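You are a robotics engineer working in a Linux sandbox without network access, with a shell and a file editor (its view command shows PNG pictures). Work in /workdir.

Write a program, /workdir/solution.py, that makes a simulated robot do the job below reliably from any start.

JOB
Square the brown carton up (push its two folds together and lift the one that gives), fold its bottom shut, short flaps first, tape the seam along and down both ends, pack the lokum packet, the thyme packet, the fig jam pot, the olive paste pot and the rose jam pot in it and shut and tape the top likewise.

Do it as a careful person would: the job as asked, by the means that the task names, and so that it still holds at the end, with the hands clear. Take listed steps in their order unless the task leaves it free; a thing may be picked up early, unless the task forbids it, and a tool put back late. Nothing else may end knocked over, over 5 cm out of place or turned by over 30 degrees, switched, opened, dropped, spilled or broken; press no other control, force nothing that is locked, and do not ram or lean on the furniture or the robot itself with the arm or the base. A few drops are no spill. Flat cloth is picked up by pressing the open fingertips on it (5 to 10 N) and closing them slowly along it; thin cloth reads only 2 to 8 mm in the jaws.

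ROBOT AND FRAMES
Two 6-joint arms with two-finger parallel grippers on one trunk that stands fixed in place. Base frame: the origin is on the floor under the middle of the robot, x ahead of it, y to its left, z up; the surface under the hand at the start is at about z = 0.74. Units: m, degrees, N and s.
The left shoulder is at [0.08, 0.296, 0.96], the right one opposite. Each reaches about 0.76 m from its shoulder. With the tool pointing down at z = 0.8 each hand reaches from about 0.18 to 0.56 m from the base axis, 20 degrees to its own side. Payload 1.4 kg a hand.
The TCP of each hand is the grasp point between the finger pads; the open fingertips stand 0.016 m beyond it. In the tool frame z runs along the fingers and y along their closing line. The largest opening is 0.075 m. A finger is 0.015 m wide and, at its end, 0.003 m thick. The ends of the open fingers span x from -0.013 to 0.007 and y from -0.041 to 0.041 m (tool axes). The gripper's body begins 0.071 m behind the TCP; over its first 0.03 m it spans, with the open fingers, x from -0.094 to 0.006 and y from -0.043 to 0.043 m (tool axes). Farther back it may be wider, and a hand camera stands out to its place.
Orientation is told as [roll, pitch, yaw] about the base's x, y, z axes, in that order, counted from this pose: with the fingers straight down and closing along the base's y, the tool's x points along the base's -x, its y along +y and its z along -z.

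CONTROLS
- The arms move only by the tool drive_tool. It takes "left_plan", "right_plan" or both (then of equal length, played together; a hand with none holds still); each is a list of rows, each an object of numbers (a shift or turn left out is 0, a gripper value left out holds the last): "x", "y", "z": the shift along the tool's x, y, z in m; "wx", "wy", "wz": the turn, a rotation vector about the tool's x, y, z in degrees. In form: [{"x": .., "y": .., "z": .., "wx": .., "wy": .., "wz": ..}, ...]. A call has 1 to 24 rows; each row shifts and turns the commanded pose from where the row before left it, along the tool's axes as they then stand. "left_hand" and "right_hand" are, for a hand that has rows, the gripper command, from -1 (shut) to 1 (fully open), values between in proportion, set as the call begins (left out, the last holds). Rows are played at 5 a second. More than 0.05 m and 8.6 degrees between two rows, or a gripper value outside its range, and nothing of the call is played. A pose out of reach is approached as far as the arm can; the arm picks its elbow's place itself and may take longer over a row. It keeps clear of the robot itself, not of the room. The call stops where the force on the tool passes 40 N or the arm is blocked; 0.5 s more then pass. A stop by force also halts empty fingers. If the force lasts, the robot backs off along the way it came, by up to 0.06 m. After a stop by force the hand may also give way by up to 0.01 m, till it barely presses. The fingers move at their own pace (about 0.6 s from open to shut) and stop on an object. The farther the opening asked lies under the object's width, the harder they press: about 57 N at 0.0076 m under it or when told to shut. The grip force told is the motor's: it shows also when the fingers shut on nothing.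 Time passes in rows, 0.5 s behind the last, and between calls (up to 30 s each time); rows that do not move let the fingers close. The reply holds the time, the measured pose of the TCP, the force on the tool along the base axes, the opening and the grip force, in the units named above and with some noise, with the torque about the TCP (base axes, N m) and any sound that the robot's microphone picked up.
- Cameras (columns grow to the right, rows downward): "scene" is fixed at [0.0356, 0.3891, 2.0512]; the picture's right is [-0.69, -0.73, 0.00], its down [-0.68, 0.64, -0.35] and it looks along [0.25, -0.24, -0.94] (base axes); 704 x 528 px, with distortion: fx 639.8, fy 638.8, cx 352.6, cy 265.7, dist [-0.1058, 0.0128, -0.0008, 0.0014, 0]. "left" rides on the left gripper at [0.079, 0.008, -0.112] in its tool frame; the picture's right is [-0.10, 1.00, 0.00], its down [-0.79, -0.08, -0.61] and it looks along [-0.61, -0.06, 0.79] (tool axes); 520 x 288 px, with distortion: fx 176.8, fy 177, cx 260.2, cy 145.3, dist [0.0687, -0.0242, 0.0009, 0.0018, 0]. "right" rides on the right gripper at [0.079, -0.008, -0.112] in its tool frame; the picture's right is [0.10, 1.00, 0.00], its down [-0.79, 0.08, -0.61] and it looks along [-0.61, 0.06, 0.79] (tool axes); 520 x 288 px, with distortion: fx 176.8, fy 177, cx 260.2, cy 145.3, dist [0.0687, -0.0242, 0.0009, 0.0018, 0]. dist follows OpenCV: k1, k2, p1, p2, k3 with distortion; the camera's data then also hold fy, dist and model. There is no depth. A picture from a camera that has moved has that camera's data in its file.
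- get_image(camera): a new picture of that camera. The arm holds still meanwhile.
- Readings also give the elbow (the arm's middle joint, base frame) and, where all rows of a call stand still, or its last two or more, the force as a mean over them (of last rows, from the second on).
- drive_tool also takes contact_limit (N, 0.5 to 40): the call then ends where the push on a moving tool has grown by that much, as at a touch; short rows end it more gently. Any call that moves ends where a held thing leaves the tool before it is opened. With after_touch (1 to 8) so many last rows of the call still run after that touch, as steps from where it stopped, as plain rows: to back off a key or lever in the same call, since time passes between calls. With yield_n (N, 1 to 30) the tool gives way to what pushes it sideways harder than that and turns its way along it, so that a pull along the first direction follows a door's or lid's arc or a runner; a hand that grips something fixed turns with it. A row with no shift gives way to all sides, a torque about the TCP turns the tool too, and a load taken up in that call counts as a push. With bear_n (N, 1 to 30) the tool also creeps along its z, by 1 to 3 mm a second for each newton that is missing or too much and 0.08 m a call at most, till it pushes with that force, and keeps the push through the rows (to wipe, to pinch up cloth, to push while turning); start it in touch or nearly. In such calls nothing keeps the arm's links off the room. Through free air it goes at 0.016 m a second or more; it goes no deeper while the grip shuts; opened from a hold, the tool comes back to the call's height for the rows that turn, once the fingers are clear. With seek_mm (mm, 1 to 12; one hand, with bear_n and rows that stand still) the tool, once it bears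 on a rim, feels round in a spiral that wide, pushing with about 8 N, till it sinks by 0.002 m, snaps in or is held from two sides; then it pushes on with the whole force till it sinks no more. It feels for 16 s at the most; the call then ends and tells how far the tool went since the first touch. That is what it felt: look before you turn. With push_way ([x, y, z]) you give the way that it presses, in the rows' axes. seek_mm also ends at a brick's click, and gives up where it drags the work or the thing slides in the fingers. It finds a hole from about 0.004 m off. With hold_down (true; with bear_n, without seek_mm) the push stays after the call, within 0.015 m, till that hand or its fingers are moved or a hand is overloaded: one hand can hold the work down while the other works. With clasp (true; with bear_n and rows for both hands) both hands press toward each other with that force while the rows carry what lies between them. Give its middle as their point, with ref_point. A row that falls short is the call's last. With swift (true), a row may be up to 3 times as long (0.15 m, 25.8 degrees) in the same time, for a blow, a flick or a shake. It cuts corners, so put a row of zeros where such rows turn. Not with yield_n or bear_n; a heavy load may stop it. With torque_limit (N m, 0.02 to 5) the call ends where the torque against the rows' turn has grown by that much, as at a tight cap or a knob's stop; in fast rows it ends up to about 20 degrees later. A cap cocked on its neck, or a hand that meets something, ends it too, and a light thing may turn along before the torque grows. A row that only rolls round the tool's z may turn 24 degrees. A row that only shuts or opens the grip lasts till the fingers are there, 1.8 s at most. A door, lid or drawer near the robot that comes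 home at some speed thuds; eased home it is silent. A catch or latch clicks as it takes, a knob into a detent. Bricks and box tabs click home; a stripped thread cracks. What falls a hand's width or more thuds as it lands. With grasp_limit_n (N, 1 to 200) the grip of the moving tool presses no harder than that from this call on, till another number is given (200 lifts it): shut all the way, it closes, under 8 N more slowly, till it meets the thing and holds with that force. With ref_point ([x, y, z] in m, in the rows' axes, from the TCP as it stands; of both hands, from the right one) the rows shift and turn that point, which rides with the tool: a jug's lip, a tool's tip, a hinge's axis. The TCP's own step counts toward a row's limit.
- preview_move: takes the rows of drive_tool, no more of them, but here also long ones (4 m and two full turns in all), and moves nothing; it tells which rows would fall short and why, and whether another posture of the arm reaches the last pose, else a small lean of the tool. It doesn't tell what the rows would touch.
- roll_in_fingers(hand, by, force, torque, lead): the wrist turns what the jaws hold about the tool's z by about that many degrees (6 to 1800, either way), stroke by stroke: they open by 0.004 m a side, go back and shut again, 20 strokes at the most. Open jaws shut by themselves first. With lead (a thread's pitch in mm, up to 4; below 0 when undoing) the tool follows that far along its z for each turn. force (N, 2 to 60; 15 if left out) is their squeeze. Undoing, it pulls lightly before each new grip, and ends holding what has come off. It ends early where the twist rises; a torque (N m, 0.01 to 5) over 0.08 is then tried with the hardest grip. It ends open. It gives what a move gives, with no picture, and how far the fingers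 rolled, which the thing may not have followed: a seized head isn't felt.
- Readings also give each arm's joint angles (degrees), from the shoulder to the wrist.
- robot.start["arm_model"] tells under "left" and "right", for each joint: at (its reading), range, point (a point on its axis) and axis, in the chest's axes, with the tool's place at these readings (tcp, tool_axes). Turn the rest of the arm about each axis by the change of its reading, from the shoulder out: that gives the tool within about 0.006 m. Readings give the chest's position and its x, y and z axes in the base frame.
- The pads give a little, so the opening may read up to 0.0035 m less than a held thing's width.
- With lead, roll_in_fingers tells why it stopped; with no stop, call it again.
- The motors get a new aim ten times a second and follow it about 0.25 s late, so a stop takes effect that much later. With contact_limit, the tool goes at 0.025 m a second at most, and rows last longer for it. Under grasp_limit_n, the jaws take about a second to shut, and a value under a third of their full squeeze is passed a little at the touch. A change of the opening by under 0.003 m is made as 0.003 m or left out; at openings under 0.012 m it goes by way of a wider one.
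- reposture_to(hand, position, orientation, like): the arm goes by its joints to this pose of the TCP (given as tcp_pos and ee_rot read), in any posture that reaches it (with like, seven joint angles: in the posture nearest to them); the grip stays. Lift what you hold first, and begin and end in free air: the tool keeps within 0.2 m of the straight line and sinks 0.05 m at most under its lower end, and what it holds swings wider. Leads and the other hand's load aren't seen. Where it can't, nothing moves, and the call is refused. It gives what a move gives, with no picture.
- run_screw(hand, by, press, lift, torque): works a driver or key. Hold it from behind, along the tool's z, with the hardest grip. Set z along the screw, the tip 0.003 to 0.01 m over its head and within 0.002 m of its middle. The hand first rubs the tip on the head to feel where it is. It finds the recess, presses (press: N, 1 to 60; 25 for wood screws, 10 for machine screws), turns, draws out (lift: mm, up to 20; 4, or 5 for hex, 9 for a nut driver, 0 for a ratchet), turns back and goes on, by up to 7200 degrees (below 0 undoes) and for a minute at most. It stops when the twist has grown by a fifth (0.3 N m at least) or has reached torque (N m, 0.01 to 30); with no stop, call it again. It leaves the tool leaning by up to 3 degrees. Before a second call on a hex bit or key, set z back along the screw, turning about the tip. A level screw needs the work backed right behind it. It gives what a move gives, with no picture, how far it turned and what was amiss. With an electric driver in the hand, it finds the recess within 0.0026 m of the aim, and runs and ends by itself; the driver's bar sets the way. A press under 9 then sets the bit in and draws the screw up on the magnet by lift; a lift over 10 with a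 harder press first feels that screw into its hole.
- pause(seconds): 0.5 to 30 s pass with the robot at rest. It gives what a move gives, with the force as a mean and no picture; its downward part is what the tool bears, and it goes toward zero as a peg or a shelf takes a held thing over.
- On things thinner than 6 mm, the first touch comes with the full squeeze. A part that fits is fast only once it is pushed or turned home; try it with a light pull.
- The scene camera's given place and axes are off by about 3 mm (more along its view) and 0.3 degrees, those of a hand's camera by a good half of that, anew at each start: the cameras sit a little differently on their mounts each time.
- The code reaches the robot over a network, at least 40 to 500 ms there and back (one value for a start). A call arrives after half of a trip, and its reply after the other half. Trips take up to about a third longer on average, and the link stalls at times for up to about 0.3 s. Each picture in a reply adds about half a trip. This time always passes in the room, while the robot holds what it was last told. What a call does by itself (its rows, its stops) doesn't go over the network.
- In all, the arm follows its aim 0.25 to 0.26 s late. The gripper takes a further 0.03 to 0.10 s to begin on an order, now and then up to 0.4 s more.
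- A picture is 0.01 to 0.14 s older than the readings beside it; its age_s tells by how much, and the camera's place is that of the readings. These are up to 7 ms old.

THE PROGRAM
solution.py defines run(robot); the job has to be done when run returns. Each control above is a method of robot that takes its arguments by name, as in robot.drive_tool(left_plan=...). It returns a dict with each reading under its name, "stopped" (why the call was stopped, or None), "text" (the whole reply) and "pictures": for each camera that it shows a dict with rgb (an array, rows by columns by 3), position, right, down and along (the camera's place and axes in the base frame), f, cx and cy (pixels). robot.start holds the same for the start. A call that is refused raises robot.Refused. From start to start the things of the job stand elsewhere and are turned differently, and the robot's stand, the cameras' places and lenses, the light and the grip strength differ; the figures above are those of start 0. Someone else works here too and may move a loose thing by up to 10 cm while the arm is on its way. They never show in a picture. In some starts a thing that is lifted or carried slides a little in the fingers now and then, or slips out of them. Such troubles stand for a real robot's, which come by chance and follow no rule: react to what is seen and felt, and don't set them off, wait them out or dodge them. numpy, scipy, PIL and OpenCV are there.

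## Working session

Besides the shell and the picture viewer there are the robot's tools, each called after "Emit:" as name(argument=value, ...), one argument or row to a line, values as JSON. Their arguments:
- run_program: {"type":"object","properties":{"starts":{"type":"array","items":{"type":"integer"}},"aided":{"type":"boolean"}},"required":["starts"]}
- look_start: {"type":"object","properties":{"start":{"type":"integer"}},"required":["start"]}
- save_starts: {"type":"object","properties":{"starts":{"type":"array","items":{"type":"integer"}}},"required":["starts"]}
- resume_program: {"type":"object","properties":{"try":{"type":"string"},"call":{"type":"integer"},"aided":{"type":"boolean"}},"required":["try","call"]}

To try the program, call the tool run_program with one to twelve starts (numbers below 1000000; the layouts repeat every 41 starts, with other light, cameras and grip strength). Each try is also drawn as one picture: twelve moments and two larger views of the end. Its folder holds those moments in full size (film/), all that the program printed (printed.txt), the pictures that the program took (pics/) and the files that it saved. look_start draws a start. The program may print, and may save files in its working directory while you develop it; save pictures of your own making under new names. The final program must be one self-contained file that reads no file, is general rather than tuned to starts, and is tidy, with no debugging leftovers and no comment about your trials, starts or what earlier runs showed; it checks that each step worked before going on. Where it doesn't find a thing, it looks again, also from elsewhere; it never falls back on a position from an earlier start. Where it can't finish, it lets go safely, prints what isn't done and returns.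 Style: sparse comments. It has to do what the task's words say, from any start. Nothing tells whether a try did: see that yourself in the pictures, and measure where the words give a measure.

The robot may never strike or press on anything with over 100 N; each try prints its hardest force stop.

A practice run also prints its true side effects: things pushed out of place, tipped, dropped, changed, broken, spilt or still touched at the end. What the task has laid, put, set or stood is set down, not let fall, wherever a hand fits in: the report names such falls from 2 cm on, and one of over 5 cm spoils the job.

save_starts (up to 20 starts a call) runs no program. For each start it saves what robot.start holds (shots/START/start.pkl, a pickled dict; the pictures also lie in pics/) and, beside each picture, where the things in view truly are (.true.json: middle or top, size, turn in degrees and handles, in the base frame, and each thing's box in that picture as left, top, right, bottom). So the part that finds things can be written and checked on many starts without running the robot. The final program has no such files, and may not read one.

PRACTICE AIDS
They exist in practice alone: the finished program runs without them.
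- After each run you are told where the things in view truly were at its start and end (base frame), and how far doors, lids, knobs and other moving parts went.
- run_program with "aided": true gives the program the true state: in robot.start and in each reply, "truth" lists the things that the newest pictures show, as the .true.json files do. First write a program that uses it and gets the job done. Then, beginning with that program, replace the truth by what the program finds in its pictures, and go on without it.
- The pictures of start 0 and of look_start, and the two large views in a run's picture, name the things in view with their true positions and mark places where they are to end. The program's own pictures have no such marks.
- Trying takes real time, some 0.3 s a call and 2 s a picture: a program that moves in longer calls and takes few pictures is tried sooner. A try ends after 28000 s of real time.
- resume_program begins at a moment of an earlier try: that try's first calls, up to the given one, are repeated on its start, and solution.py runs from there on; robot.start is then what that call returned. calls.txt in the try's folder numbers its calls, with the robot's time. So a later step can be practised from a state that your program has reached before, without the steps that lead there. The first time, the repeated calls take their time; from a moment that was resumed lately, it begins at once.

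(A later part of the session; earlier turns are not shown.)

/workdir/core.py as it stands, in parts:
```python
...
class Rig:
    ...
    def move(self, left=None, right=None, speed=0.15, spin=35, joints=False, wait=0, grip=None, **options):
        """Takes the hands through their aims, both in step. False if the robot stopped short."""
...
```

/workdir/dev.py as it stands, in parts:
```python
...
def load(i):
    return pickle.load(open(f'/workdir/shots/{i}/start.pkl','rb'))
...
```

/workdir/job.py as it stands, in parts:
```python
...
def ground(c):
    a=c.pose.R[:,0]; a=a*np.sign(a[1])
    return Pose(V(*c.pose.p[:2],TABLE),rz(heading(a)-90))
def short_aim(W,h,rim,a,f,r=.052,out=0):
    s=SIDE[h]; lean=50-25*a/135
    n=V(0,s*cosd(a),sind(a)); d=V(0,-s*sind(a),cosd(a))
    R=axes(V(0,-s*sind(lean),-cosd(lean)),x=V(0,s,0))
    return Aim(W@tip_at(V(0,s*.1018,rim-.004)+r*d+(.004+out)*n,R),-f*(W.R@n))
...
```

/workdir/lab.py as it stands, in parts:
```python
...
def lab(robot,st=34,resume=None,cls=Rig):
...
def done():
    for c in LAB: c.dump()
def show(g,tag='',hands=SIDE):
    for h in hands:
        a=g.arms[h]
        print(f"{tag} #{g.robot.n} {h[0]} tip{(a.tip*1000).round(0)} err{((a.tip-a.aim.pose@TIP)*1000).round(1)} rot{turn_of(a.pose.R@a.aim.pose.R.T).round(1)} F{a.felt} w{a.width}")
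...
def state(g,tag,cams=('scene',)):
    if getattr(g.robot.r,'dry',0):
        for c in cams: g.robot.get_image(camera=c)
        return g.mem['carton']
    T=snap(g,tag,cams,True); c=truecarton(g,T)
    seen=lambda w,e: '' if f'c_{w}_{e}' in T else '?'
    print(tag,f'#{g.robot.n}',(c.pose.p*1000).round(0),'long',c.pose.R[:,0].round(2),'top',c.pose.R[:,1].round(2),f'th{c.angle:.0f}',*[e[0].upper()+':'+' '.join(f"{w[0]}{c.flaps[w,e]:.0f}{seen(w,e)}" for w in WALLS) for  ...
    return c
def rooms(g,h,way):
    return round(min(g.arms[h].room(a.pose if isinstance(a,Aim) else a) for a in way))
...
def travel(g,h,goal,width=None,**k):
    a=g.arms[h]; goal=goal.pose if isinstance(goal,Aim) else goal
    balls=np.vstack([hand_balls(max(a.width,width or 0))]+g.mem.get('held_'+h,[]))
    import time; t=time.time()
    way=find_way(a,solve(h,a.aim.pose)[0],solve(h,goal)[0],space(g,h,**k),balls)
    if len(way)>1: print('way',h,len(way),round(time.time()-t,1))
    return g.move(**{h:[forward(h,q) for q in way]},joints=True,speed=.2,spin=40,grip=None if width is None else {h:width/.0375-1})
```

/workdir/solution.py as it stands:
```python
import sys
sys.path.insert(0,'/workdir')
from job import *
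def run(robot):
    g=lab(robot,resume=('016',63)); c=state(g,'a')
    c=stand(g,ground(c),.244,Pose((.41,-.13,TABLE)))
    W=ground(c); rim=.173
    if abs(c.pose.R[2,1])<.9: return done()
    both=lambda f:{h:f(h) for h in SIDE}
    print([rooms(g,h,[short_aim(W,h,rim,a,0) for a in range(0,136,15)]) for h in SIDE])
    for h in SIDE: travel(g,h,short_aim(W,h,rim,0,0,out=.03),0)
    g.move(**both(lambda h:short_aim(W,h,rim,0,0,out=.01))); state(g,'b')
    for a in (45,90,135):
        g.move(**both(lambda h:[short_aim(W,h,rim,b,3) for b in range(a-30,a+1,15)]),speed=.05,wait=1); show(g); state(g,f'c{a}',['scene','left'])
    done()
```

```bash
cd /workdir; cat lab.py job.py dry.py dev.py pv.py
```

```text
import pickle, os
from core import *
np.set_printoptions(precision=4,suppress=True,linewidth=200)
OFF={34:dict(left=V(-.8,2.3,-2.4,4.1,.5,-1.7),right=V(.2,2.2,-3,3.2,1.2,-1.9))}
def tr(rep):
    return {t['name'].replace('brown carton','c').replace(' flap','').replace(' ','_'):t for t in rep.get('truth',[])}
import copy, atexit, glob
class Counted:
    def __init__(s,r): s.r=r; s.n=0; s.start=r.start; s.Refused=r.Refused; s.states={}; s.g=None
    def keep(s):
        if s.g is not None:
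            d={k:v for k,v in s.g.__dict__.items() if k not in ('robot','reply')}
            s.states[s.n]=pickle.dumps(d)
    def dump(s):
        s.keep(); pickle.dump(s.states,open('state.pkl','wb'))
    def __getattr__(s,k):
        f=getattr(s.r,k)
        def g(**a):
            s.keep()
            out=f(**a); s.n+=1
            if out.get('stopped'): print('  STOP#',s.n,out['stopped'][:110])
            ex=[l for l in out.get('text','').split('\n') if l and not l.startswith(('time','left_','right_','chest','left joints','right joints','truth','stopped','picture','scene','left:','right:'))]
            if ex and k!='get_image': print('  TXT#',s.n,' | '.join(ex)[:200])
            return out
        return g
def lab(robot,st=34,resume=None,cls=Rig):
    c=Counted(robot)
    if resume:
        d=sorted(glob.glob(f'/workdir/runs/{resume[0]}*'))[-1]
        c.states={k:v for k,v in pickle.load(open(d+'/state.pkl','rb')).items() if k<=resume[1]}; c.n=resume[1]
        g=cls.__new__(cls); g.__dict__.update(pickle.loads(c.states[c.n])); g.robot=c; g.reply=robot.start
    else:
        g=cls(c); g.mem={}
        if st:
            for h in SIDE: g.arms[h].offset=OFF[st][h]; g.arms[h].restart()
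    c.g=g; atexit.register(c.dump); LAB.append(c)
    return g
LAB=[]
def done():
    for c in LAB: c.dump()
def show(g,tag='',hands=SIDE):
    for h in hands:
        a=g.arms[h]
        print(f"{tag} #{g.robot.n} {h[0]} tip{(a.tip*1000).round(0)} err{((a.tip-a.aim.pose@TIP)*1000).round(1)} rot{turn_of(a.pose.R@a.aim.pose.R.T).round(1)} F{a.felt} w{a.width}")
def snap(g,tag,cams=('scene',),quiet=False):
    T={}
    for c in cams:
        r=g.robot.get_image(camera=c)
        r['q']={h:g.arms[h].q for h in SIDE}; r['offset']={h:g.arms[h].offset for h in SIDE}; r['width']={h:g.arms[h].width for h in SIDE}
        cv2.imwrite(f'pics/s{tag}_{c}.png',r['pictures'][c]['rgb'][...,::-1])
        pickle.dump(r,open(f'pics/s{tag}_{c}.pkl','wb')); T.update(tr(r))
    ab=lambda k:''.join(w[0] for w in k.split('_')[1:])
    if not quiet: print(tag,f'#{g.robot.n}',' '.join(f"{ab(k)}={T[k]['now']:.0f}" for k in sorted(T) if 'now' in T[k]), *[f"{k[-3:]}{T[k].get('centre',T[k].get('top'))} y{T[k]['yaw']:.0f} t{T[k].get('tilt')}" for k in ('c','red_tape_gun') if k in T])
    return T
def chisel(p,R,w=.075):
    return tip_at(p,R,V(-.001,(w/2+.002)*np.sign(-R[2,1]),.016))
def low(a,w=None):
    w=a.width if w is None else w
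    return a.pose@V(-.001,(w/2+.002)*np.sign(-a.pose.R[2,1]),.016)
def frame(T):
    R=rz(T['c']['yaw']); return Pose(V(*T['c']['centre'][:2],TABLE)-.1*R[:,0],R)
def mount(g,h):
    p=pickle.load(open('/workdir/shots/34/start.pkl','rb')); c=p['pictures'][h]
    said=Pose(p[h+'_tcp_pos'],Rotation.from_euler('xyz',p[h+'_ee_rot'],degrees=True).as_matrix()@DOWN)
    return said.inv()@Pose(c['position'],np.column_stack([c['right'],c['down'],c['along']]))
def look(g,h,target,frm,dist,floor=.765):
    M=mount(g,h); best=None; al=-unit(frm)
    for r in range(0,360,10):
        R0=axes(al,x=np.cross(al,V(.3,.5,.1)))@rz(r)
        P=Pose(V(*target)-dist*al,R0)@M.inv()
        lowest=min((P@V(x,y,z))[2] for x,y,z in [(0,0,.016),(-.094,.045,-.07),(-.094,-.045,-.07),(.1,0,-.11),(-.08,0,-.2)])
        s=min(g.arms[h].room(P),30)+min(0,lowest-floor)*3000-.05*abs(solve(h,P)[0][5])
        if best is None or s>best[0]: best=(s,P)
    return best
def truepic(r,h):
    c=dict(r['pictures'][h])
    if h=='scene': return c
    said=forward(h,r['q'][h]); cam=Pose(c['position'],np.column_stack([c['right'],c['down'],c['along']]))
    t=forward(h,r['q'][h]+r['offset'][h])@said.inv()@cam
    c.update(position=t.p,right=t.R[:,0],down=t.R[:,1],along=t.R[:,2]); return c
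from plan import *
def truecarton(g,T):
    c=g.mem.get('carton') or Carton(Pose(T['c']['centre'],rz(T['c']['yaw'])))
    pts={}
    for k,t in T.items():
        w=k.split('_')
        if k=='c': pts['front']=t['centre']
        elif w[0]=='c' and len(w)==3:
            if w[2]=='wall': pts[w[1]]=t['centre']; c.angle=180-t['now'] if w[1]=='back' else t['now']
            else: pts[w[1],w[2]]=t['centre']; c.flaps[w[1],w[2]]=t['now']
    P=Carton(Pose(),c.angle,c.flaps).plates()
    A=np.array([P[k][0].p for k in pts]); B=np.array(list(pts.values()))
    R=Rotation.align_vectors(B-B.mean(0),A-A.mean(0))[0].as_matrix()
    c.pose=Pose(B.mean(0)-R@A.mean(0),R); c.res=np.abs(c.pose@A-B).max(); g.mem['carton']=c
    return c
def state(g,tag,cams=('scene',)):
    if getattr(g.robot.r,'dry',0):
        for c in cams: g.robot.get_image(camera=c)
        return g.mem['carton']
    T=snap(g,tag,cams,True); c=truecarton(g,T)
    seen=lambda w,e: '' if f'c_{w}_{e}' in T else '?'
    print(tag,f'#{g.robot.n}',(c.pose.p*1000).round(0),'long',c.pose.R[:,0].round(2),'top',c.pose.R[:,1].round(2),f'th{c.angle:.0f}',*[e[0].upper()+':'+' '.join(f"{w[0]}{c.flaps[w,e]:.0f}{seen(w,e)}" for w in WALLS) for e in ENDS],f'res{c.res*1000:.0f}' if c.res>.003 else '')
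    return c
def rooms(g,h,way):
    return round(min(g.arms[h].room(a.pose if isinstance(a,Aim) else a) for a in way))
FIXED34=[(Pose((.75,-.14,TABLE+.07),rz(-8)),V(.115,.215,.07)),(Pose((.79,-.145,TABLE+.135),rz(-8)),V(.08,.215,.135)),(Pose((.598,.34,TABLE+.025),rz(-77)),V(.135,.075,.025))]
GUN34=(Pose((.514,-.446,.769),rz(7)),V(.154,.065,.029))
def space(g,h,carton=True,gun=True):
    o=g.arms['left' if h=='right' else 'right']
    boxes=TRUNK+[TOP]+FIXED34+([GUN34] if gun else [])+(list(g.mem['carton'].plates().values()) if carton else [])
    return Space(boxes,arm_balls(o.hand,solve(o.hand,o.aim.pose)[0],np.vstack([hand_balls(o.width)]+g.mem.get('held_'+o.hand,[]))))
def travel(g,h,goal,width=None,**k):
    a=g.arms[h]; goal=goal.pose if isinstance(goal,Aim) else goal
    balls=np.vstack([hand_balls(max(a.width,width or 0))]+g.mem.get('held_'+h,[]))
    import time; t=time.time()
    way=find_way(a,solve(h,a.aim.pose)[0],solve(h,goal)[0],space(g,h,**k),balls)
    if len(way)>1: print('way',h,len(way),round(time.time()-t,1))
    return g.move(**{h:[forward(h,q) for q in way]},joints=True,speed=.2,spin=40,grip=None if width is None else {h:width/.0375-1})
from lab import *
def tumble(g,W,z0,z1,target,half=(.122,.0735)):
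    """W: frame on the table under the centre. Turns the top away from the robot."""
    def hand(h,B,out,f):
        s=SIDE[h]; R=ry(18)@axes(V(sind(38),-s*cosd(38),0),y=Z); at=V(-.010 if s>0 else .005,0,.016)
        return Aim(B@tip_at(V(0,s*(.1035+out),0),R,at),-s*f*B.R[:,1],at)
    B0=W+z0*Z; B1=Pose(target.p+z1*Z,target.R@ry(90))
    def mid(t):
        B=B0.toward(B1,t); B.p[2]=TABLE+half[0]*sind(90*t)+half[1]*cosd(90*t)+.02; return B
    way=[mid(t) for t in np.linspace(0,1,7)]+[B1+.005*Z]
    print('rooms',[rooms(g,h,[hand(h,B,0,0) for B in [B0]+way]) for h in SIDE])
    both=lambda f:{h:f(h) for h in SIDE}
    g.move(**both(lambda h:hand(h,B0+.08*Z,.06,0)),joints=True,grip=dict(left=1,right=1))
    g.move(**both(lambda h:hand(h,B0,.02,0)))
    g.move(**both(lambda h:[hand(h,B0,0,0),hand(h,B0,0,4)]),speed=.04,wait=1); show(g); state(g,'t0')
    g.move(**both(lambda h:[hand(h,B,0,4) for B in way]),speed=.08,spin=25); show(g); state(g,'t1')
    g.move(**both(lambda h:[hand(h,B1,0,4),hand(h,B1,0,0),hand(h,B1,.03,0)]),speed=.04)
    return state(g,'t2')
def ground(c):
    a=c.pose.R[:,0]; a=a*np.sign(a[1])
    return Pose(V(*c.pose.p[:2],TABLE),rz(heading(a)-90))
def short_aim(W,h,rim,a,f,r=.052,out=0):
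    s=SIDE[h]; lean=50-25*a/135
    n=V(0,s*cosd(a),sind(a)); d=V(0,-s*sind(a),cosd(a))
    R=axes(V(0,-s*sind(lean),-cosd(lean)),x=V(0,s,0))
    return Aim(W@tip_at(V(0,s*.1018,rim-.004)+r*d+(.004+out)*n,R),-f*(W.R@n))
def stand(g,W,L,target):
    """Stands the lying carton up by the long flap on top. W: under the walls' centre."""
    Rg=axes(V(cosd(22),sind(22),0),y=-Z); e=V(-.122,0,.1453); p0=35
    def at(p,pitch,gap=0,out=0,F=W):
        R=ry(pitch)@Rg; return F@tip_at(p-out*ry(pitch)[:,0],R,V(0,gap/2,-.012))
    pre=at(e+V(-.06,0,-.012),p0,.05); top=e+V(0,0,L*sind(p0)+.145*(cosd(p0)-1)-.005)
    travel(g,'right',pre,.05)
    g.move(right=[at(e-.012*Z,p0,.05),at(e+.02*Z+.012*X,p0,.05)],speed=.07); state(g,'s0',['scene','right'])
    g.move(right=at(e+.045*Z+.025*X,p0),speed=.07,grip=dict(right=-1),wait=1); show(g,'',['right']); state(g,'s0b',['scene','right'])
    g.move(right=at(top,p0),speed=.12,wait=1); show(g,'',['right']); state(g,'s1',['scene','right'])
    a=at(top,p0); b=at(V(.072,0,L),90,F=target)
    way=[a.toward(b,t)+(.012+.03*sind(180*t))*Z for t in (.25,.5,.75,1)]
    g.move(right=way,wait=1); show(g,'',['right']); state(g,'s2')
    g.move(right=b+(-.004*Z),speed=.04,wait=1); g.jaws('right',.05); g.move(right=b+.05*Z+V(0,-.02,0))
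    c=g.mem['carton']; c.pose=Pose(target.p+(L-.122)*Z,target.R@ry(90)@W.R.T@c.pose.R)
    return state(g,'s3')
import sys,os; sys.path.insert(0,'/workdir')
import lab
from lab import *
class Fake:
    dry=True
    class Refused(Exception): pass
    def __init__(s,st=34):
        s.start=pickle.load(open(f'/workdir/shots/{st}/start.pkl','rb')); s.t=0
        import dev; s.start['truth']=list(dev.truth(st).values())
        s.cmd=None; s.w={h:.075 for h in SIDE}
    def sync(s):
        g=lab.LAB[-1].g
        if s.cmd is None: s.cmd={h:g.arms[h].sent for h in SIDE}; s.w={h:g.arms[h].width for h in SIDE}
    def rep(s):
        r={'stopped':None,'text':'','pictures':{}}
        for h in SIDE:
            q,m=solve(h,s.cmd[h]); 
            r[h+'_tcp_pos']=s.cmd[h].p; r[h+'_ee_rot']=Rotation.from_matrix(s.cmd[h].R@DOWN).as_euler('xyz',degrees=True)
            r[h+'_joint angles']=list(np.insert(q,2,0)); r[h+'_gripper_width']=s.w[h]; r[h+'_ft_force']=[0,0,0]
        return r
    def drive_tool(s,**a):
        s.sync()
        for h in SIDE:
            lo=99
            for r in a.get(h+'_plan',[]):
                s.cmd[h]=s.cmd[h]@Pose([r.get(k,0) for k in 'xyz'],turn([r.get('w'+k,0) for k in 'xyz'])); lo=min(lo,solve(h,s.cmd[h])[1])
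            if lo<1.5: print('   TIGHT',h,'call',lab.LAB[-1].n+1,round(lo,1),solve(h,s.cmd[h])[0].round(0))
            if h+'_hand' in a: s.w[h]=(a[h+'_hand']+1)*.0375
        s.t+=.7+.2*len(a.get('left_plan') or a.get('right_plan'))
        return s.rep()
    def pause(s,seconds): s.sync(); s.t+=seconds; return s.rep()
    def get_image(s,camera): return {'stopped':None,'text':'','pictures':{camera:s.start['pictures'][camera]}}
if __name__=='__main__':
    os.makedirs('/tmp/dry/pics',exist_ok=True); os.chdir('/tmp/dry')
    import runpy; f=Fake(); runpy.run_path('/workdir/solution.py')['run'](f); print('dry time',f.t)
import pickle, json, numpy as np, cv2
def proj(p,P):
    P=np.asarray(P,float); d=P-np.asarray(p['position'])
    x=d@np.asarray(p['right']); y=d@np.asarray(p['down']); z=d@np.asarray(p['along'])
    z=np.where(z>1e-3,z,np.nan)
    x=x/z;y=y/z
    k1,k2,p1,p2,k3=p.get('dist',[0]*5)
    r=x*x+y*y
    r=np.where(r<3.2,r,np.nan)
    g=1+k1*r+k2*r*r+k3*r**3
    u=x*g+2*p1*x*y+p2*(r+2*x*x); v=y*g+p1*(r+2*y*y)+2*p2*x*y
    return np.stack([p['f']*u+p['cx'],p.get('fy',p['f'])*v+p['cy']],-1)
def top(p,z=0.745,x0=0.05,x1=0.95,y0=-0.8,y1=0.6,res=0.002):
    xs=np.arange(x1,x0,-res); ys=np.arange(y1,y0,-res)
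    X,Y=np.meshgrid(xs,ys,indexing='ij')
    uv=np.nan_to_num(proj(p,np.stack([X,Y,np.full_like(X,z)],-1)),nan=-10).astype(np.float32)
    return cv2.remap(p['rgb'],uv[...,0],uv[...,1],cv2.INTER_CUBIC)
def load(i):
    return pickle.load(open(f'/workdir/shots/{i}/start.pkl','rb'))
def truth(i):
    T={}
    for c in ['scene','left','right']:
        for t in json.load(open(f'/workdir/shots/{i}/pics/000_{c}.true.json'))['things']: T[t['name']]=t
    return T
def save(n,im): cv2.imwrite(n,im[...,::-1] if im.ndim==3 else im)
def sheet(ims,cols):
    h=max(i.shape[0] for i in ims); w=max(i.shape[1] for i in ims)
    out=np.zeros((h*((len(ims)+cols-1)//cols),w*cols,3),np.uint8)
    for k,i in enumerate(ims):
        if i.ndim==2: i=np.dstack([i]*3)
        out[k//cols*h:k//cols*h+i.shape[0],k%cols*w:k%cols*w+i.shape[1]]=i
    return out
import sys,glob,os
from dev import *
# usage: pv.py run cols scale name1 name2 ... (prefix match in pics/ or film/), crop with name:x0,y0,x1,y1
run=sorted(glob.glob('/workdir/runs/*'+sys.argv[1]+'*'))[-1] if sys.argv[1]!='-' else sorted(glob.glob('/workdir/runs/*'))[-1]
ims=[]
for n in sys.argv[4:]:
    n,_,c=n.partition(':')
    fs=sorted(glob.glob(f'{run}/pics/{n}*.png')) if not n.startswith('f') else sorted(glob.glob(f'{run}/film/{n[1:]}*.png'))
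    for f in fs:
        im=cv2.imread(f)[...,::-1]
        if 'left' in os.path.basename(f) or 'right' in os.path.basename(f): im=im[::-1,::-1]
        if c:
            x0,y0,x1,y1=map(int,c.split(',')); im=im[y0:y1,x0:x1]
        k=float(sys.argv[3])
        if k>10: k=k/im.shape[1]
        im=cv2.resize(np.ascontiguousarray(im),None,fx=k,fy=k,interpolation=cv2.INTER_CUBIC if k>1 else cv2.INTER_AREA)
        im=(255*(im/255.)**.75).astype(np.uint8)
        cv2.putText(im,os.path.basename(f)[:-4],(4,14),0,.5,(0,255,255),1)
        ims.append(im)
save('/workdir/v/a.png',sheet(ims,int(sys.argv[2])))
```

```bash
cd /workdir; sed -i "s/resume=('016',63)/resume=('020',64)/" solution.py; ls runs; python dry.py
```

```text
003_start10
004_start10
005_start34
006_start34
007_start34
008_start34
008_start4
009_start34
010_start34
011_start34
012_start34
013_start34
014_start34
015_start34
016_start34
017_start34
018_start34
019_start34
020_start34
way right 3 0.0Traceback (most recent call last):
  File "/workdir/dry.py", line 35, in <module>
    import runpy; f=Fake(); runpy.run_path('/workdir/solution.py')['run'](f); print('dry time',f.t)
                            ~~~~~~~~~~~~~~~~~~~~~~~~~~~~~~~~~~~~~~~~~~~~~^^^
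  File "/workdir/solution.py", line 6, in run
    c=stand(g,ground(c),.244,Pose((.41,-.13,TABLE)))
  File "/workdir/job.py", line 33, in stand
    travel(g,'right',pre,.05)
    ~~~~~~^^^^^^^^^^^^^^^^^^^
  File "/workdir/lab.py", line 118, in travel
    return g.move(**{h:[forward(h,q) for q in way]},joints=True,speed=.2,spin=40,grip=None if width is None else {h:width/.0375-1})
           ~~~~~~^^^^^^^^^^^^^^^^^^^^^^^^^^^^^^^^^^^^^^^^^^^^^^^^^^^^^^^^^^^^^^^^^^^^^^^^^^^^^^^^^^^^^^^^^^^^^^^^^^^^^^^^^^^^^^^^^^
  File "/workdir/core.py", line 279, in move
    self.take(self.robot.drive_tool(**call, **options))
              ~~~~~~~~~~~~~~~~~~~~~^^^^^^^^^^^^^^^^^^^
  File "/workdir/lab.py", line 20, in g
    out=f(**a); s.n+=1
  File "/workdir/dry.py", line 22, in drive_tool
    s.sync()
    ~~~~~~^^
  File "/workdir/dry.py", line 12, in sync
    g=lab.LAB[-1].g
      ^^^^^^^
AttributeError: 'function' object has no attribute 'LAB'
```

```bash
cd /workdir; sed -i "s/^import lab$/import lab as labmod/; s/lab\.LAB/labmod.LAB/g" dry.py; python dry.py
```

```text
way right 3 0.0
 #71 r tip[420.   7. 922.] err[0.  2.7 6.1] rot[ 0.5 -0.3  0.4] F[0 0 0] w0.0
 #74 r tip[395.  10. 987.] err[-0.7  0.6  6.8] rot[ 0.7 -0.5 -0.3] F[0 0 0] w0.0
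 #77 r tip[ 482. -117.  969.] err[ 0.2 -0.5 -2.4] rot[0.3 0.5 0.2] F[0 0 0] w0.0
   TIGHT right call 81 -0.7 [ 17.  48.  31.  87.  67. -70.]
[17, 11]
   TIGHT left call 83 -0.7 [ 28.  17.  95.  35.  46. -50.]
way right 2 0.0
   TIGHT right call 84 -0.7 [ -13.   22.   88.   83.   41. -108.]
 #87 l tip[405. -68. 939.] err[-4.8 -5.6 -9.7] rot[ 0.5  1.1 -0.5] F[0 0 0] w0.0
 #87 r tip[ 406. -192.  946.] err[-3.7  5.8 -2.5] rot[0.4 0.6 0.5] F[0 0 0] w0.0
 #90 l tip[404. -72. 894.] err[ -6.4   7.9 -18.5] rot[3.3 2.1 0.6] F[0 0 0] w0.0
 #90 r tip[ 404. -184.  899.] err[ -6.   -4.3 -14.3] rot[-1.9  2.2 -0.2] F[0 0 0] w0.0
 #93 l tip[405. -49. 859.] err[ -5.5  19.1 -16.5] rot[5.  1.8 0.5] F[0 0 0] w0.0
 #93 r tip[ 403. -205.  862.] err[ -6.5 -13.2 -12.8] rot[-3.5  1.9 -0.8] F[0 0 0] w0.0
dry time 35.300000000000004
```

Emit:
resume_program(
  try="020_start34",
  call=64,
  aided=true,
)

```text
start 34: the program ran to its end; ended at 179 s after 31 calls; force stops 0; side effects: w carton left bottom is still touched; w carton back bottom is still touched; w carton right bottom is still touched; w carton front bottom is still touched; picture: runs/021_start34/film.png
truly, at the start (base frame, m): brown carton middle [0.444, -0.048, 0.742], turned -100.0 degrees; lokum packet middle [0.545, 0.395, 0.759], turned -77.0 degrees; brown carton inside top [0.4, -0.04, 0.813], turned -100.0 degrees; thyme packet middle [0.571, 0.278, 0.761], turned -77.0 degrees; fig jam pot middle [0.614, 0.441, 0.765], turned -77.0 degrees; olive paste pot middle [0.632, 0.363, 0.765], turned -77.0 degrees; rose jam pot middle [0.649, 0.285, 0.765], turned -77.0 degrees; brown carton left bottom flap middle [0.368, -0.004, 0.748], turned to 0.0 degrees (shut 90.0, open 0.0); brown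 carton front bottom flap middle [0.359, -0.033, 0.742], turned to 0.0 degrees (shut 90.0, open 0.0); brown carton back bottom flap middle [0.334, -0.171, 0.751], turned to 0.0 degrees (shut 90.0, open 0.0); brown carton left wall middle [0.449, -0.019, 0.748], turned to 2.0 degrees (shut 90.0, open 0.0); brown carton back wall middle [0.419, -0.186, 0.751], turned to 178.0 degrees (shut 90.0, open 0.0); brown carton left top flap middle [0.53, -0.033, 0.748], turned to 0.0 degrees (shut 90.0, open 0.0); brown carton front top flap middle [0.529, -0.063, 0.742], turned to 0.0 degrees (shut 90.0, open 0.0); brown carton back top flap middle [0.504, -0.201, 0.751], turned to 0.0 degrees (shut 90.0, open 0.0)
truly, at the end (base frame, m): brown carton middle [0.359, -0.09, 0.861], turned -47.0 degrees; lokum packet middle [0.545, 0.395, 0.759], turned -77.0 degrees; brown carton inside top [0.412, -0.041, 0.906], turned -47.0 degrees; thyme packet middle [0.571, 0.278, 0.761], turned -77.0 degrees; fig jam pot middle [0.614, 0.441, 0.765], turned -77.0 degrees; olive paste pot middle [0.632, 0.363, 0.765], turned -77.0 degrees; rose jam pot middle [0.649, 0.285, 0.765], turned -77.0 degrees; brown carton left bottom flap middle [0.351, -0.053, 0.944], turned to 5.5 degrees (shut 90.0, open 0.0); brown carton right bottom flap middle [0.488, -0.198, 0.944], turned to 3.8 degrees (shut 90.0, open 0.0); brown carton front bottom flap middle [0.357, -0.092, 0.947], turned to -4.5 degrees (shut 90.0, open 0.0); brown carton right wall middle [0.487, -0.2, 0.861], turned to 15.6 degrees (shut 90.0, open 0.0); brown carton left wall middle [0.353, -0.05, 0.861], turned to 15.6 degrees (shut 90.0, open 0.0); brown carton back bottom flap middle [0.49, -0.152, 0.946], turned to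 -20.7 degrees (shut 90.0, open 0.0); brown carton back wall middle [0.481, -0.16, 0.861], turned to 164.3 degrees (shut 90.0, open 0.0); brown carton right top flap middle [0.487, -0.2, 0.779], turned to 0.0 degrees (shut 90.0, open 0.0); brown carton left top flap middle [0.353, -0.05, 0.779], turned to 1.2 degrees (shut 90.0, open 0.0)
truly, parts that move: brown carton left bottom flap turns from 90 (shut) to 0 (open) degrees: 0 at the start, 0 to 5.5 on the way, 5.5 at the end; brown carton front bottom flap turns from 90 (shut) to 0 (open) degrees: 0 at the start, -4.5 to 1.2 on the way, -4.5 at the end; brown carton back bottom flap turns from 90 (shut) to 0 (open) degrees: 0 at the start, -25.6 to 0 on the way, -20.7 at the end; brown carton left wall turns from 90 (shut) to 0 (open) degrees: 2 at the start, 2 to 87.9 on the way, 15.6 at the end; brown carton back wall turns from 90 (shut) to 0 (open) degrees: 178 at the start, 92.1 to 178 on the way, 164.3 at the end; brown carton left top flap turns from 90 (shut) to 0 (open) degrees: 0 at the start, 0 to 1.2 on the way, 1.2 at the end; brown carton front top flap turns from 90 (shut) to 0 (open) degrees: 0 at the start, 0 to 0 on the way, 0 at the end; brown carton back top flap turns from 90 (shut) to 0 (open) degrees: 0 at the start, 0 to 0.3 on the way, 0.3 at the end
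way right 3 0.0
 #71 r tip[424.   7. 925.] err[4.2 2.3 8.8] rot[ 0.3 -1.8 -0.6] F[1.3 0.4 0.2] w0.0024
 #74 r tip[395.  10. 973.] err[-0.1  0.6 -6.9] rot[-0.5  0.5  0. ] F[ 1.7 -0.9 -3.7] w0.0024
 #77 r tip[ 483. -114.  970.] err[ 0.8  2.8 -1.2] rot[ 0.5 -0.4  0.1] F[-8.1 -1.9 -3.8] w0.0024
[17, 11]
way right 2 0.0
 #87 l tip[408. -63. 941.] err[-2.  -0.4 -7.3] rot[ 0.3  0.8 -0.1] F[-2.8  4.4 -1.3] w0.0
 #87 r tip[ 410. -193.  950.] err[-0.1  5.   1.2] rot[ 0.9 -0.   0.3] F[ 3.4 -2.9  3.9] w0.0
 #90 l tip[407. -70. 916.] err[-2.8 10.   3.4] rot[1.2 1.3 0.6] F[-3.7  6.6  3.6] w0.0
 #90 r tip[ 416. -186.  914.] err[ 6.2 -6.   1.1] rot[-0.8 -1.2 -1. ] F[ 0.9 -3.7  6.3] w0.0
 #93 l tip[411. -61. 905.] err[ 1.3  6.8 29.8] rot[-1.3 -0.4  0.7] F[-4.4  8.5  9.4] w0.0
 #93 r tip[ 425. -188.  902.] err[15.5  3.8 26.6] rot[ 3.3 -3.8 -1.1] F[ 0.6 -3.9 15.4] w0.0
```

```bash
cd /workdir; cat runs/021_start34/printed.txt | tail -30; ls runs/021_start34/pics | head -50
```

```text
way right 3 0.0
 #71 r tip[424.   7. 925.] err[4.2 2.3 8.8] rot[ 0.3 -1.8 -0.6] F[1.3 0.4 0.2] w0.0024
 #74 r tip[395.  10. 973.] err[-0.1  0.6 -6.9] rot[-0.5  0.5  0. ] F[ 1.7 -0.9 -3.7] w0.0024
 #77 r tip[ 483. -114.  970.] err[ 0.8  2.8 -1.2] rot[ 0.5 -0.4  0.1] F[-8.1 -1.9 -3.8] w0.0024
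[17, 11]
way right 2 0.0
 #87 l tip[408. -63. 941.] err[-2.  -0.4 -7.3] rot[ 0.3  0.8 -0.1] F[-2.8  4.4 -1.3] w0.0
 #87 r tip[ 410. -193.  950.] err[-0.1  5.   1.2] rot[ 0.9 -0.   0.3] F[ 3.4 -2.9  3.9] w0.0
 #90 l tip[407. -70. 916.] err[-2.8 10.   3.4] rot[1.2 1.3 0.6] F[-3.7  6.6  3.6] w0.0
 #90 r tip[ 416. -186.  914.] err[ 6.2 -6.   1.1] rot[-0.8 -1.2 -1. ] F[ 0.9 -3.7  6.3] w0.0
 #93 l tip[411. -61. 905.] err[ 1.3  6.8 29.8] rot[-1.3 -0.4  0.7] F[-4.4  8.5  9.4] w0.0
 #93 r tip[ 425. -188.  902.] err[15.5  3.8 26.6] rot[ 3.3 -3.8 -1.1] F[ 0.6 -3.9 15.4] w0.0
084_scene.json
084_scene.png
085_scene.json
085_scene.png
090_scene.json
090_scene.png
091_right.json
091_right.png
093_scene.json
093_scene.png
094_right.json
094_right.png
096_scene.json
096_scene.png
097_right.json
097_right.png
099_scene.json
099_scene.png
103_scene.json
103_scene.png
108_scene.json
108_scene.png
110_scene.json
110_scene.png
111_left.json
111_left.png
113_scene.json
113_scene.png
114_left.json
114_left.png
116_scene.json
116_scene.png
117_left.json
117_left.png
```

View /workdir/runs/021_start34/film.png

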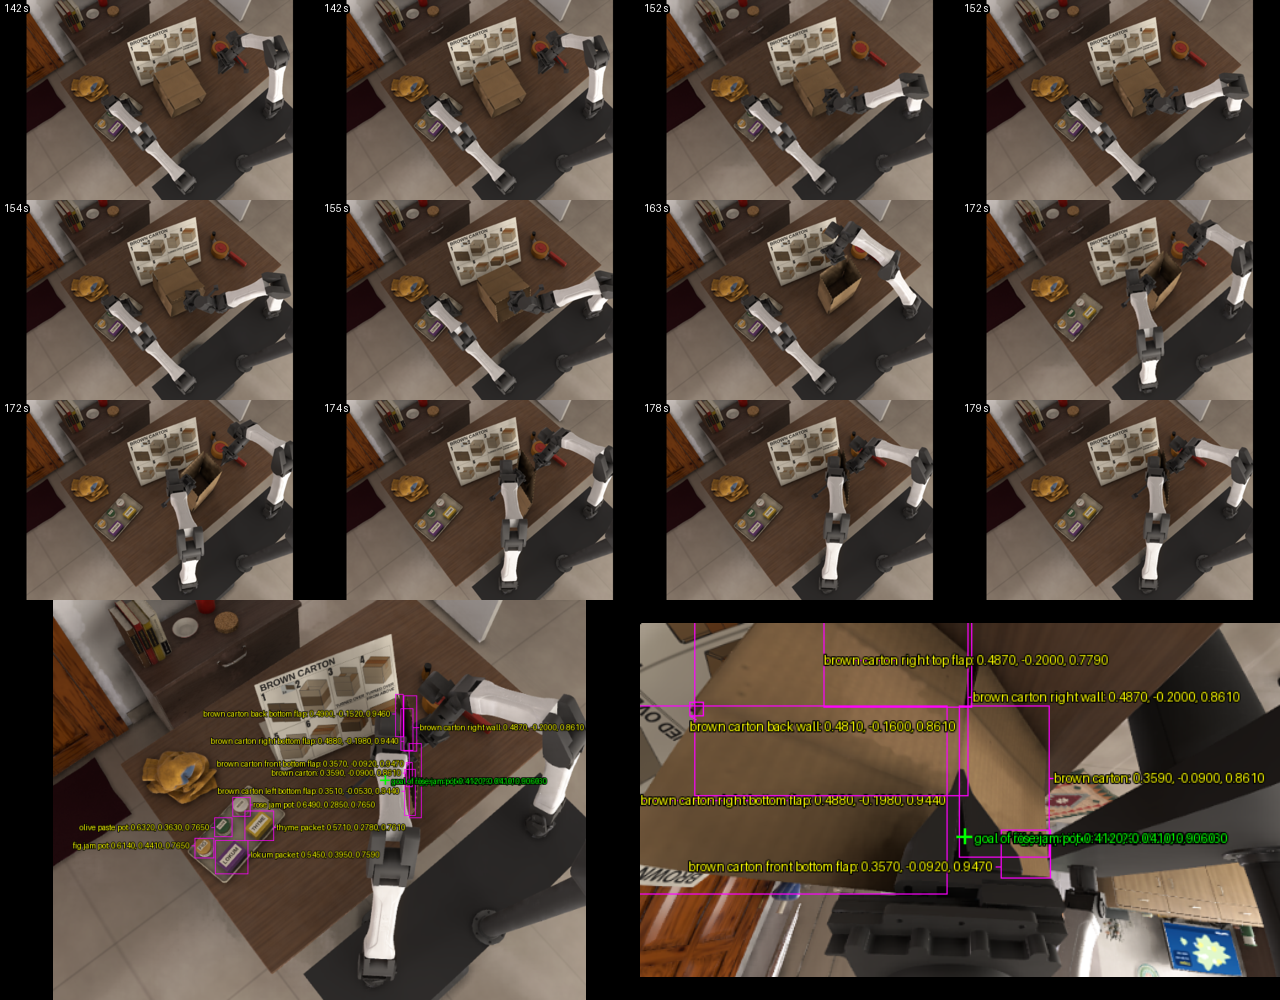

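```bash
cd /workdir; sed -i "s/if getattr(g.robot.r,'dry',0):/if getattr(g.robot.r,'dry',0) is True:/" lab.py; python - <<'E'
import json,glob
f=sorted(glob.glob('runs/021_start34/pics/*.json'))
print(json.load(open(f[0])).keys())
E
python pv.py - 4 1.4 084:250,80,560,400 090:250,80,560,400 093:250,80,560,400 096:250,80,560,400 099:250,80,560,400 103:250,80,560,400 108:250,80,560,400 110:250,80,560,400
```

```text
dict_keys(['position', 'right', 'down', 'along', 'f', 'cx', 'cy', 'fy', 'dist', 'model', 'age_s'])
```

View /workdir/v/a.png

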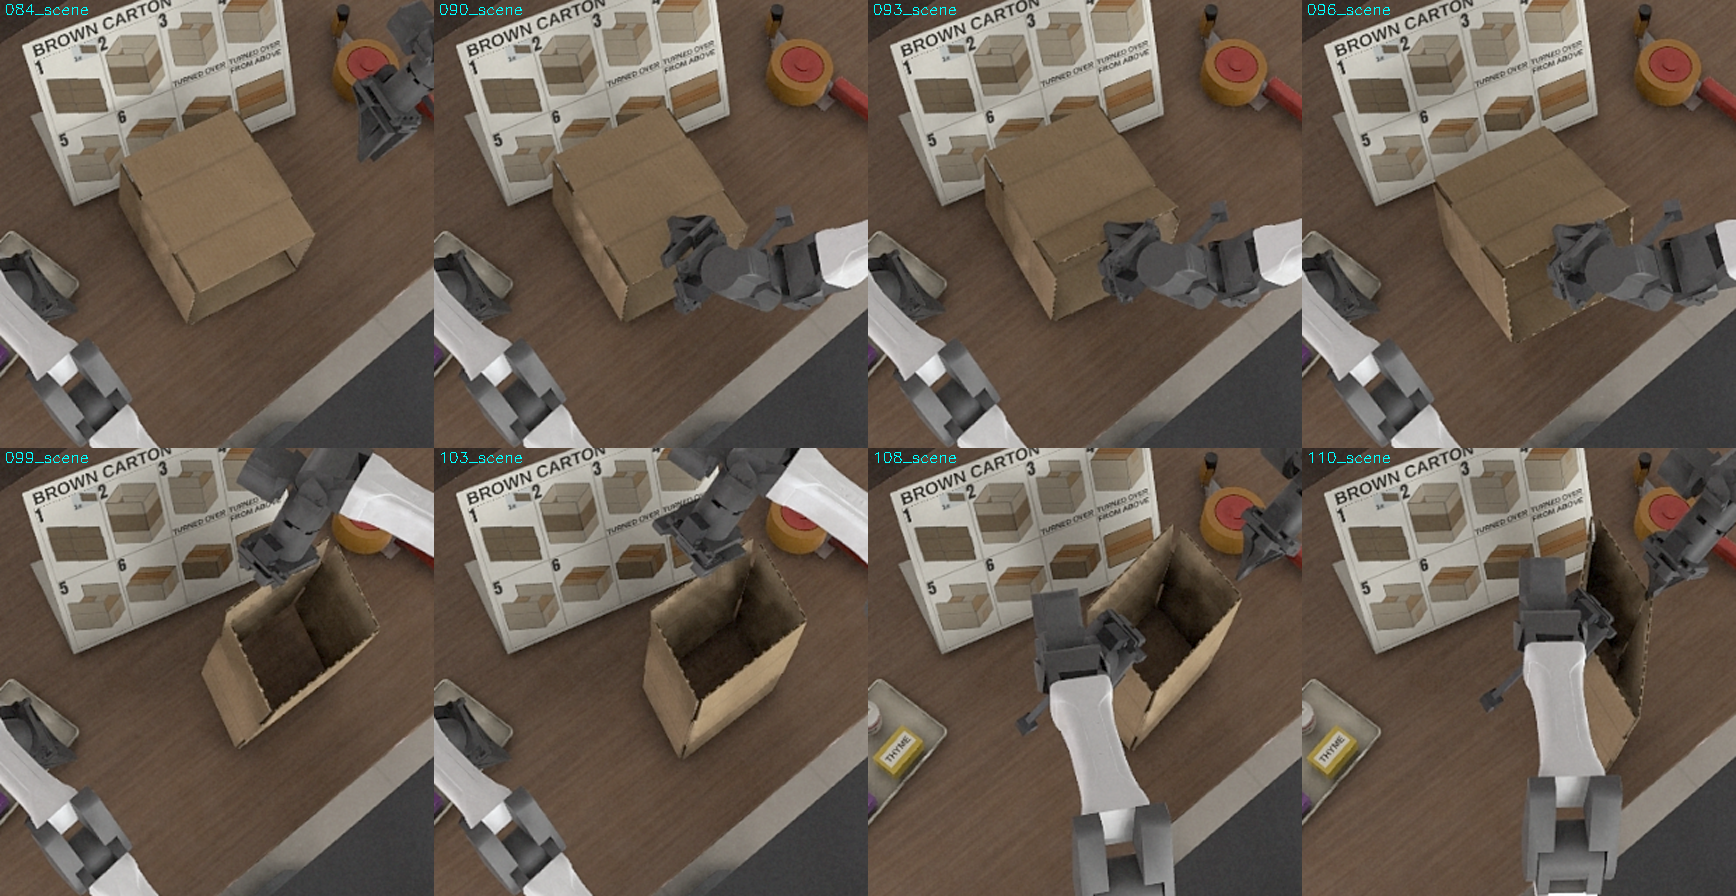

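```bash
cd /workdir; tail -35 runs/021_start34/calls.txt | cut -c1-120
```

```text
61 111.6 s get_image
62 142.2 s pause
63 142.2 s get_image
64 142.3 s get_image
65 142.4 s get_image
66 146.3 s drive_tool
67 149.9 s drive_tool
68 152.1 s drive_tool
69 152.1 s get_image
70 152.2 s get_image
71 153.7 s drive_tool
72 153.8 s get_image
73 153.9 s get_image
74 155.3 s drive_tool
75 155.4 s get_image
76 155.5 s get_image
77 158.7 s drive_tool
78 158.8 s get_image
79 160.0 s drive_tool
80 161.8 s drive_tool
81 162.8 s drive_tool
82 162.9 s get_image
83 166.5 s drive_tool
84 170.9 s drive_tool
85 171.7 s drive_tool
86 171.8 s get_image
87 174.0 s drive_tool
88 174.1 s get_image
89 174.2 s get_image
90 176.2 s drive_tool
91 176.2 s get_image
92 176.4 s get_image
93 178.4 s drive_tool
94 178.4 s get_image
95 178.5 s get_image
```

```bash
cd /workdir; cat > solution.py <<'E'
import sys
sys.path.insert(0,'/workdir')
from job import *
def run(robot):
    g=lab(robot,resume=('021',82)); c=state(g,'a',['scene','right','left'])
    W=ground(c); rim=.173
    both=lambda f:{h:f(h) for h in SIDE}
    print([rooms(g,h,[short_aim(W,h,rim,a,0) for a in range(0,136,15)]) for h in SIDE])
    for h in ('right','left'): travel(g,h,short_aim(W,h,rim,0,0,out=.03),0)
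    g.move(**both(lambda h:short_aim(W,h,rim,0,0,out=.01))); c=state(g,'b')
    for a in (30,60,90,135):
        g.move(**both(lambda h:[short_aim(W,h,rim,b,3) for b in range(a-15,a+1,15)]),speed=.05,wait=1); show(g); c=state(g,f'c{a}',['scene','left'])
        if abs(c.angle-90)>25: break
    done()
E
python dry.py
```

```text
[17, 11]
way right 2 0.0
   TIGHT right call 86 -0.7 [ -13.   22.   88.   83.   41. -108.]
   TIGHT left call 87 -0.7 [ 28.  17.  95.  35.  46. -50.]
 #90 l tip[406. -60. 951.] err[-3.9 -9.  -5.1] rot[-0.4  0.6 -0.9] F[0 0 0] w0.0
 #90 r tip[ 407. -201.  956.] err[-3.4  8.3  0. ] rot[1.  0.4 0.6] F[0 0 0] w0.0
 #93 l tip[405. -73. 925.] err[ -5.5  -1.4 -13.7] rot[ 1.5  1.5 -0.1] F[0 0 0] w0.0
 #93 r tip[ 406. -186.  934.] err[-4.1  2.7 -4.6] rot[-0.3  0.8  0.3] F[0 0 0] w0.0
 #96 l tip[404. -72. 894.] err[ -6.4   7.9 -18.5] rot[3.3 2.1 0.6] F[0 0 0] w0.0
 #96 r tip[ 404. -184.  899.] err[ -6.   -4.3 -14.3] rot[-1.9  2.2 -0.2] F[0 0 0] w0.0
 #99 l tip[405. -49. 859.] err[ -5.5  19.1 -16.5] rot[5.  1.8 0.5] F[0 0 0] w0.0
 #99 r tip[ 403. -205.  862.] err[ -6.5 -13.2 -12.8] rot[-3.5  1.9 -0.8] F[0 0 0] w0.0
dry time 16.299999999999997
```

Emit:
resume_program(
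  try="021_start34",
  call=82,
  aided=true,
)

```text
start 34: the program ran to its end; ended at 178 s after 19 calls; force stops 0; side effects: w carton right bottom is still touched; picture: runs/022_start34/film.png
truly, at the start (base frame, m): brown carton middle [0.444, -0.048, 0.742], turned -100.0 degrees; lokum packet middle [0.545, 0.395, 0.759], turned -77.0 degrees; brown carton inside top [0.4, -0.04, 0.813], turned -100.0 degrees; thyme packet middle [0.571, 0.278, 0.761], turned -77.0 degrees; fig jam pot middle [0.614, 0.441, 0.765], turned -77.0 degrees; olive paste pot middle [0.632, 0.363, 0.765], turned -77.0 degrees; rose jam pot middle [0.649, 0.285, 0.765], turned -77.0 degrees; brown carton left bottom flap middle [0.368, -0.004, 0.748], turned to 0.0 degrees (shut 90.0, open 0.0); brown carton front bottom flap middle [0.359, -0.033, 0.742], turned to 0.0 degrees (shut 90.0, open 0.0); brown carton back bottom flap middle [0.334, -0.171, 0.751], turned to 0.0 degrees (shut 90.0, open 0.0); brown carton left wall middle [0.449, -0.019, 0.748], turned to 2.0 degrees (shut 90.0, open 0.0); brown carton back wall middle [0.419, -0.186, 0.751], turned to 178.0 degrees (shut 90.0, open 0.0); brown carton left top flap middle [0.53, -0.033, 0.748], turned to 0.0 degrees (shut 90.0, open 0.0); brown carton front top flap middle [0.529, -0.063, 0.742], turned to 0.0 degrees (shut 90.0, open 0.0); brown carton back top flap middle [0.504, -0.201, 0.751], turned to 0.0 degrees (shut 90.0, open 0.0)
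truly, at the end (base frame, m): brown carton middle [0.324, -0.168, 0.862], turned -92.0 degrees; lokum packet middle [0.545, 0.395, 0.759], turned -77.0 degrees; brown carton inside top [0.396, -0.171, 0.906], turned -92.0 degrees; thyme packet middle [0.571, 0.278, 0.761], turned -77.0 degrees; fig jam pot middle [0.614, 0.441, 0.765], turned -77.0 degrees; olive paste pot middle [0.632, 0.363, 0.765], turned -77.0 degrees; rose jam pot middle [0.649, 0.285, 0.765], turned -77.0 degrees; brown carton back wall middle [0.463, -0.205, 0.862], turned to 102.8 degrees (shut 90.0, open 0.0); brown carton back bottom flap middle [0.467, -0.205, 0.948], turned to -6.3 degrees (shut 90.0, open 0.0); brown carton left wall middle [0.399, -0.085, 0.862], turned to 77.2 degrees (shut 90.0, open 0.0); brown carton right wall middle [0.389, -0.288, 0.861], turned to 77.2 degrees (shut 90.0, open 0.0); brown carton left top flap middle [0.399, -0.084, 0.779], turned to -1.4 degrees (shut 90.0, open 0.0); brown carton front bottom flap middle [0.325, -0.169, 0.948], turned to 0.7 degrees (shut 90.0, open 0.0); brown carton right bottom flap middle [0.389, -0.289, 0.944], turned to -0.0 degrees (shut 90.0, open 0.0); brown carton left bottom flap middle [0.398, -0.086, 0.944], turned to 1.3 degrees (shut 90.0, open 0.0); brown carton back top flap middle [0.462, -0.205, 0.775], turned to 2.1 degrees (shut 90.0, open 0.0)
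truly, parts that move: brown carton left bottom flap turns from 90 (shut) to 0 (open) degrees: 0 at the start, 0 to 2.9 on the way, 1.3 at the end; brown carton front bottom flap turns from 90 (shut) to 0 (open) degrees: 0 at the start, 0 to 1.2 on the way, 0.7 at the end; brown carton back bottom flap turns from 90 (shut) to 0 (open) degrees: 0 at the start, -25.6 to 0 on the way, -6.3 at the end; brown carton left wall turns from 90 (shut) to 0 (open) degrees: 2 at the start, 2 to 87.9 on the way, 77.2 at the end; brown carton back wall turns from 90 (shut) to 0 (open) degrees: 178 at the start, 92.1 to 178 on the way, 102.8 at the end; brown carton left top flap turns from 90 (shut) to 0 (open) degrees: 0 at the start, -1.4 to 1.2 on the way, -1.4 at the end; brown carton front top flap turns from 90 (shut) to 0 (open) degrees: 0 at the start, 0 to 0 on the way, 0 at the end; brown carton back top flap turns from 90 (shut) to 0 (open) degrees: 0 at the start, 0 to 2.1 on the way, 2.1 at the end
a #85 [ 421. -103.  862.] long [-0.01 -1.    0.  ] top [-0.01 -0.   -1.  ] th76 B:f1 r1 b-8 l0 T:f0? r-0? b0 l1? 
[19, 17]
way right 2 0.0
  STOP# 86 stopped in row 9 (right hand): the held thing left the tool; the commanded pose is now the measured one
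b #89 [ 393. -189.  861.] long [-0.07 -1.   -0.  ] top [ 0.  0. -1.] th67 B:f1 r1 b-6 l0 T:f0? r-0? b0 l-1 
 #90 l tip[425. -32. 925.] err[  4.2  -8.1 -30.7] rot[-0.6 -7.8 -1.2] F[-7.   4.8 -1.9] w0.0
 #90 r tip[ 416. -174.  953.] err[-3.5  8.4 -2.7] rot[1.4 1.  0.6] F[-1.8 -1.  -0.1] w0.0
c30 #92 [ 393. -189.  861.] long [-0.07 -1.   -0.  ] top [ 0.  0. -1.] th67 B:f1 r1 b-6 l0 T:f0? r-0? b0 l-1 
 #93 l tip[428. -44. 901.] err[  6.8  -0.1 -37.1] rot[ 1.  -7.  -0.3] F[-3.2  2.8 -0.3] w0.0
 #93 r tip[ 416. -160.  934.] err[-3.8  1.9 -4.5] rot[0.1 0.9 0.4] F[ 1.3 -0.7  1.7] w0.0
c60 #95 [ 395. -183.  861.] long [-0.08 -1.   -0.  ] top [ 0.  0. -1.] th72 B:f1 r1 b-6 l0 T:f0? r-0? b0 l-1 
 #96 l tip[433. -49. 880.] err[ 11.7   4.2 -32.6] rot[ 1.4 -6.8  0.2] F[-2.1  2.9  2.1] w0.0
 #96 r tip[ 416. -161.  905.] err[-4.3 -8.8 -7.7] rot[-2.1  1.5 -0.5] F[-0.3 -3.1  2.6] w0.0
c90 #98 [ 396. -183.  861.] long [-0.07 -1.   -0.  ] top [ 0.  0. -1.] th76 B:f1 r2 b-6 l3 T:f0? r-0? b1 l-1 
 #99 l tip[438. -23. 835.] err[ 16.6  17.7 -39.9] rot[ 4.1 -6.3  1.2] F[ 4.5 -2.8  1.4] w0.0
 #99 r tip[ 418. -184.  876.] err[ -2.4 -19.4   0.7] rot[-4.9  0.4 -1.2] F[-0.4 -0.7  6.9] w0.0
c135 #101 [ 394. -187.  862.] long [-0.04 -1.   -0.  ] top [ 0.  0. -1.] th77 B:f1 r-0 b-6 l1 T:f0? r-0? b2 l-1
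```

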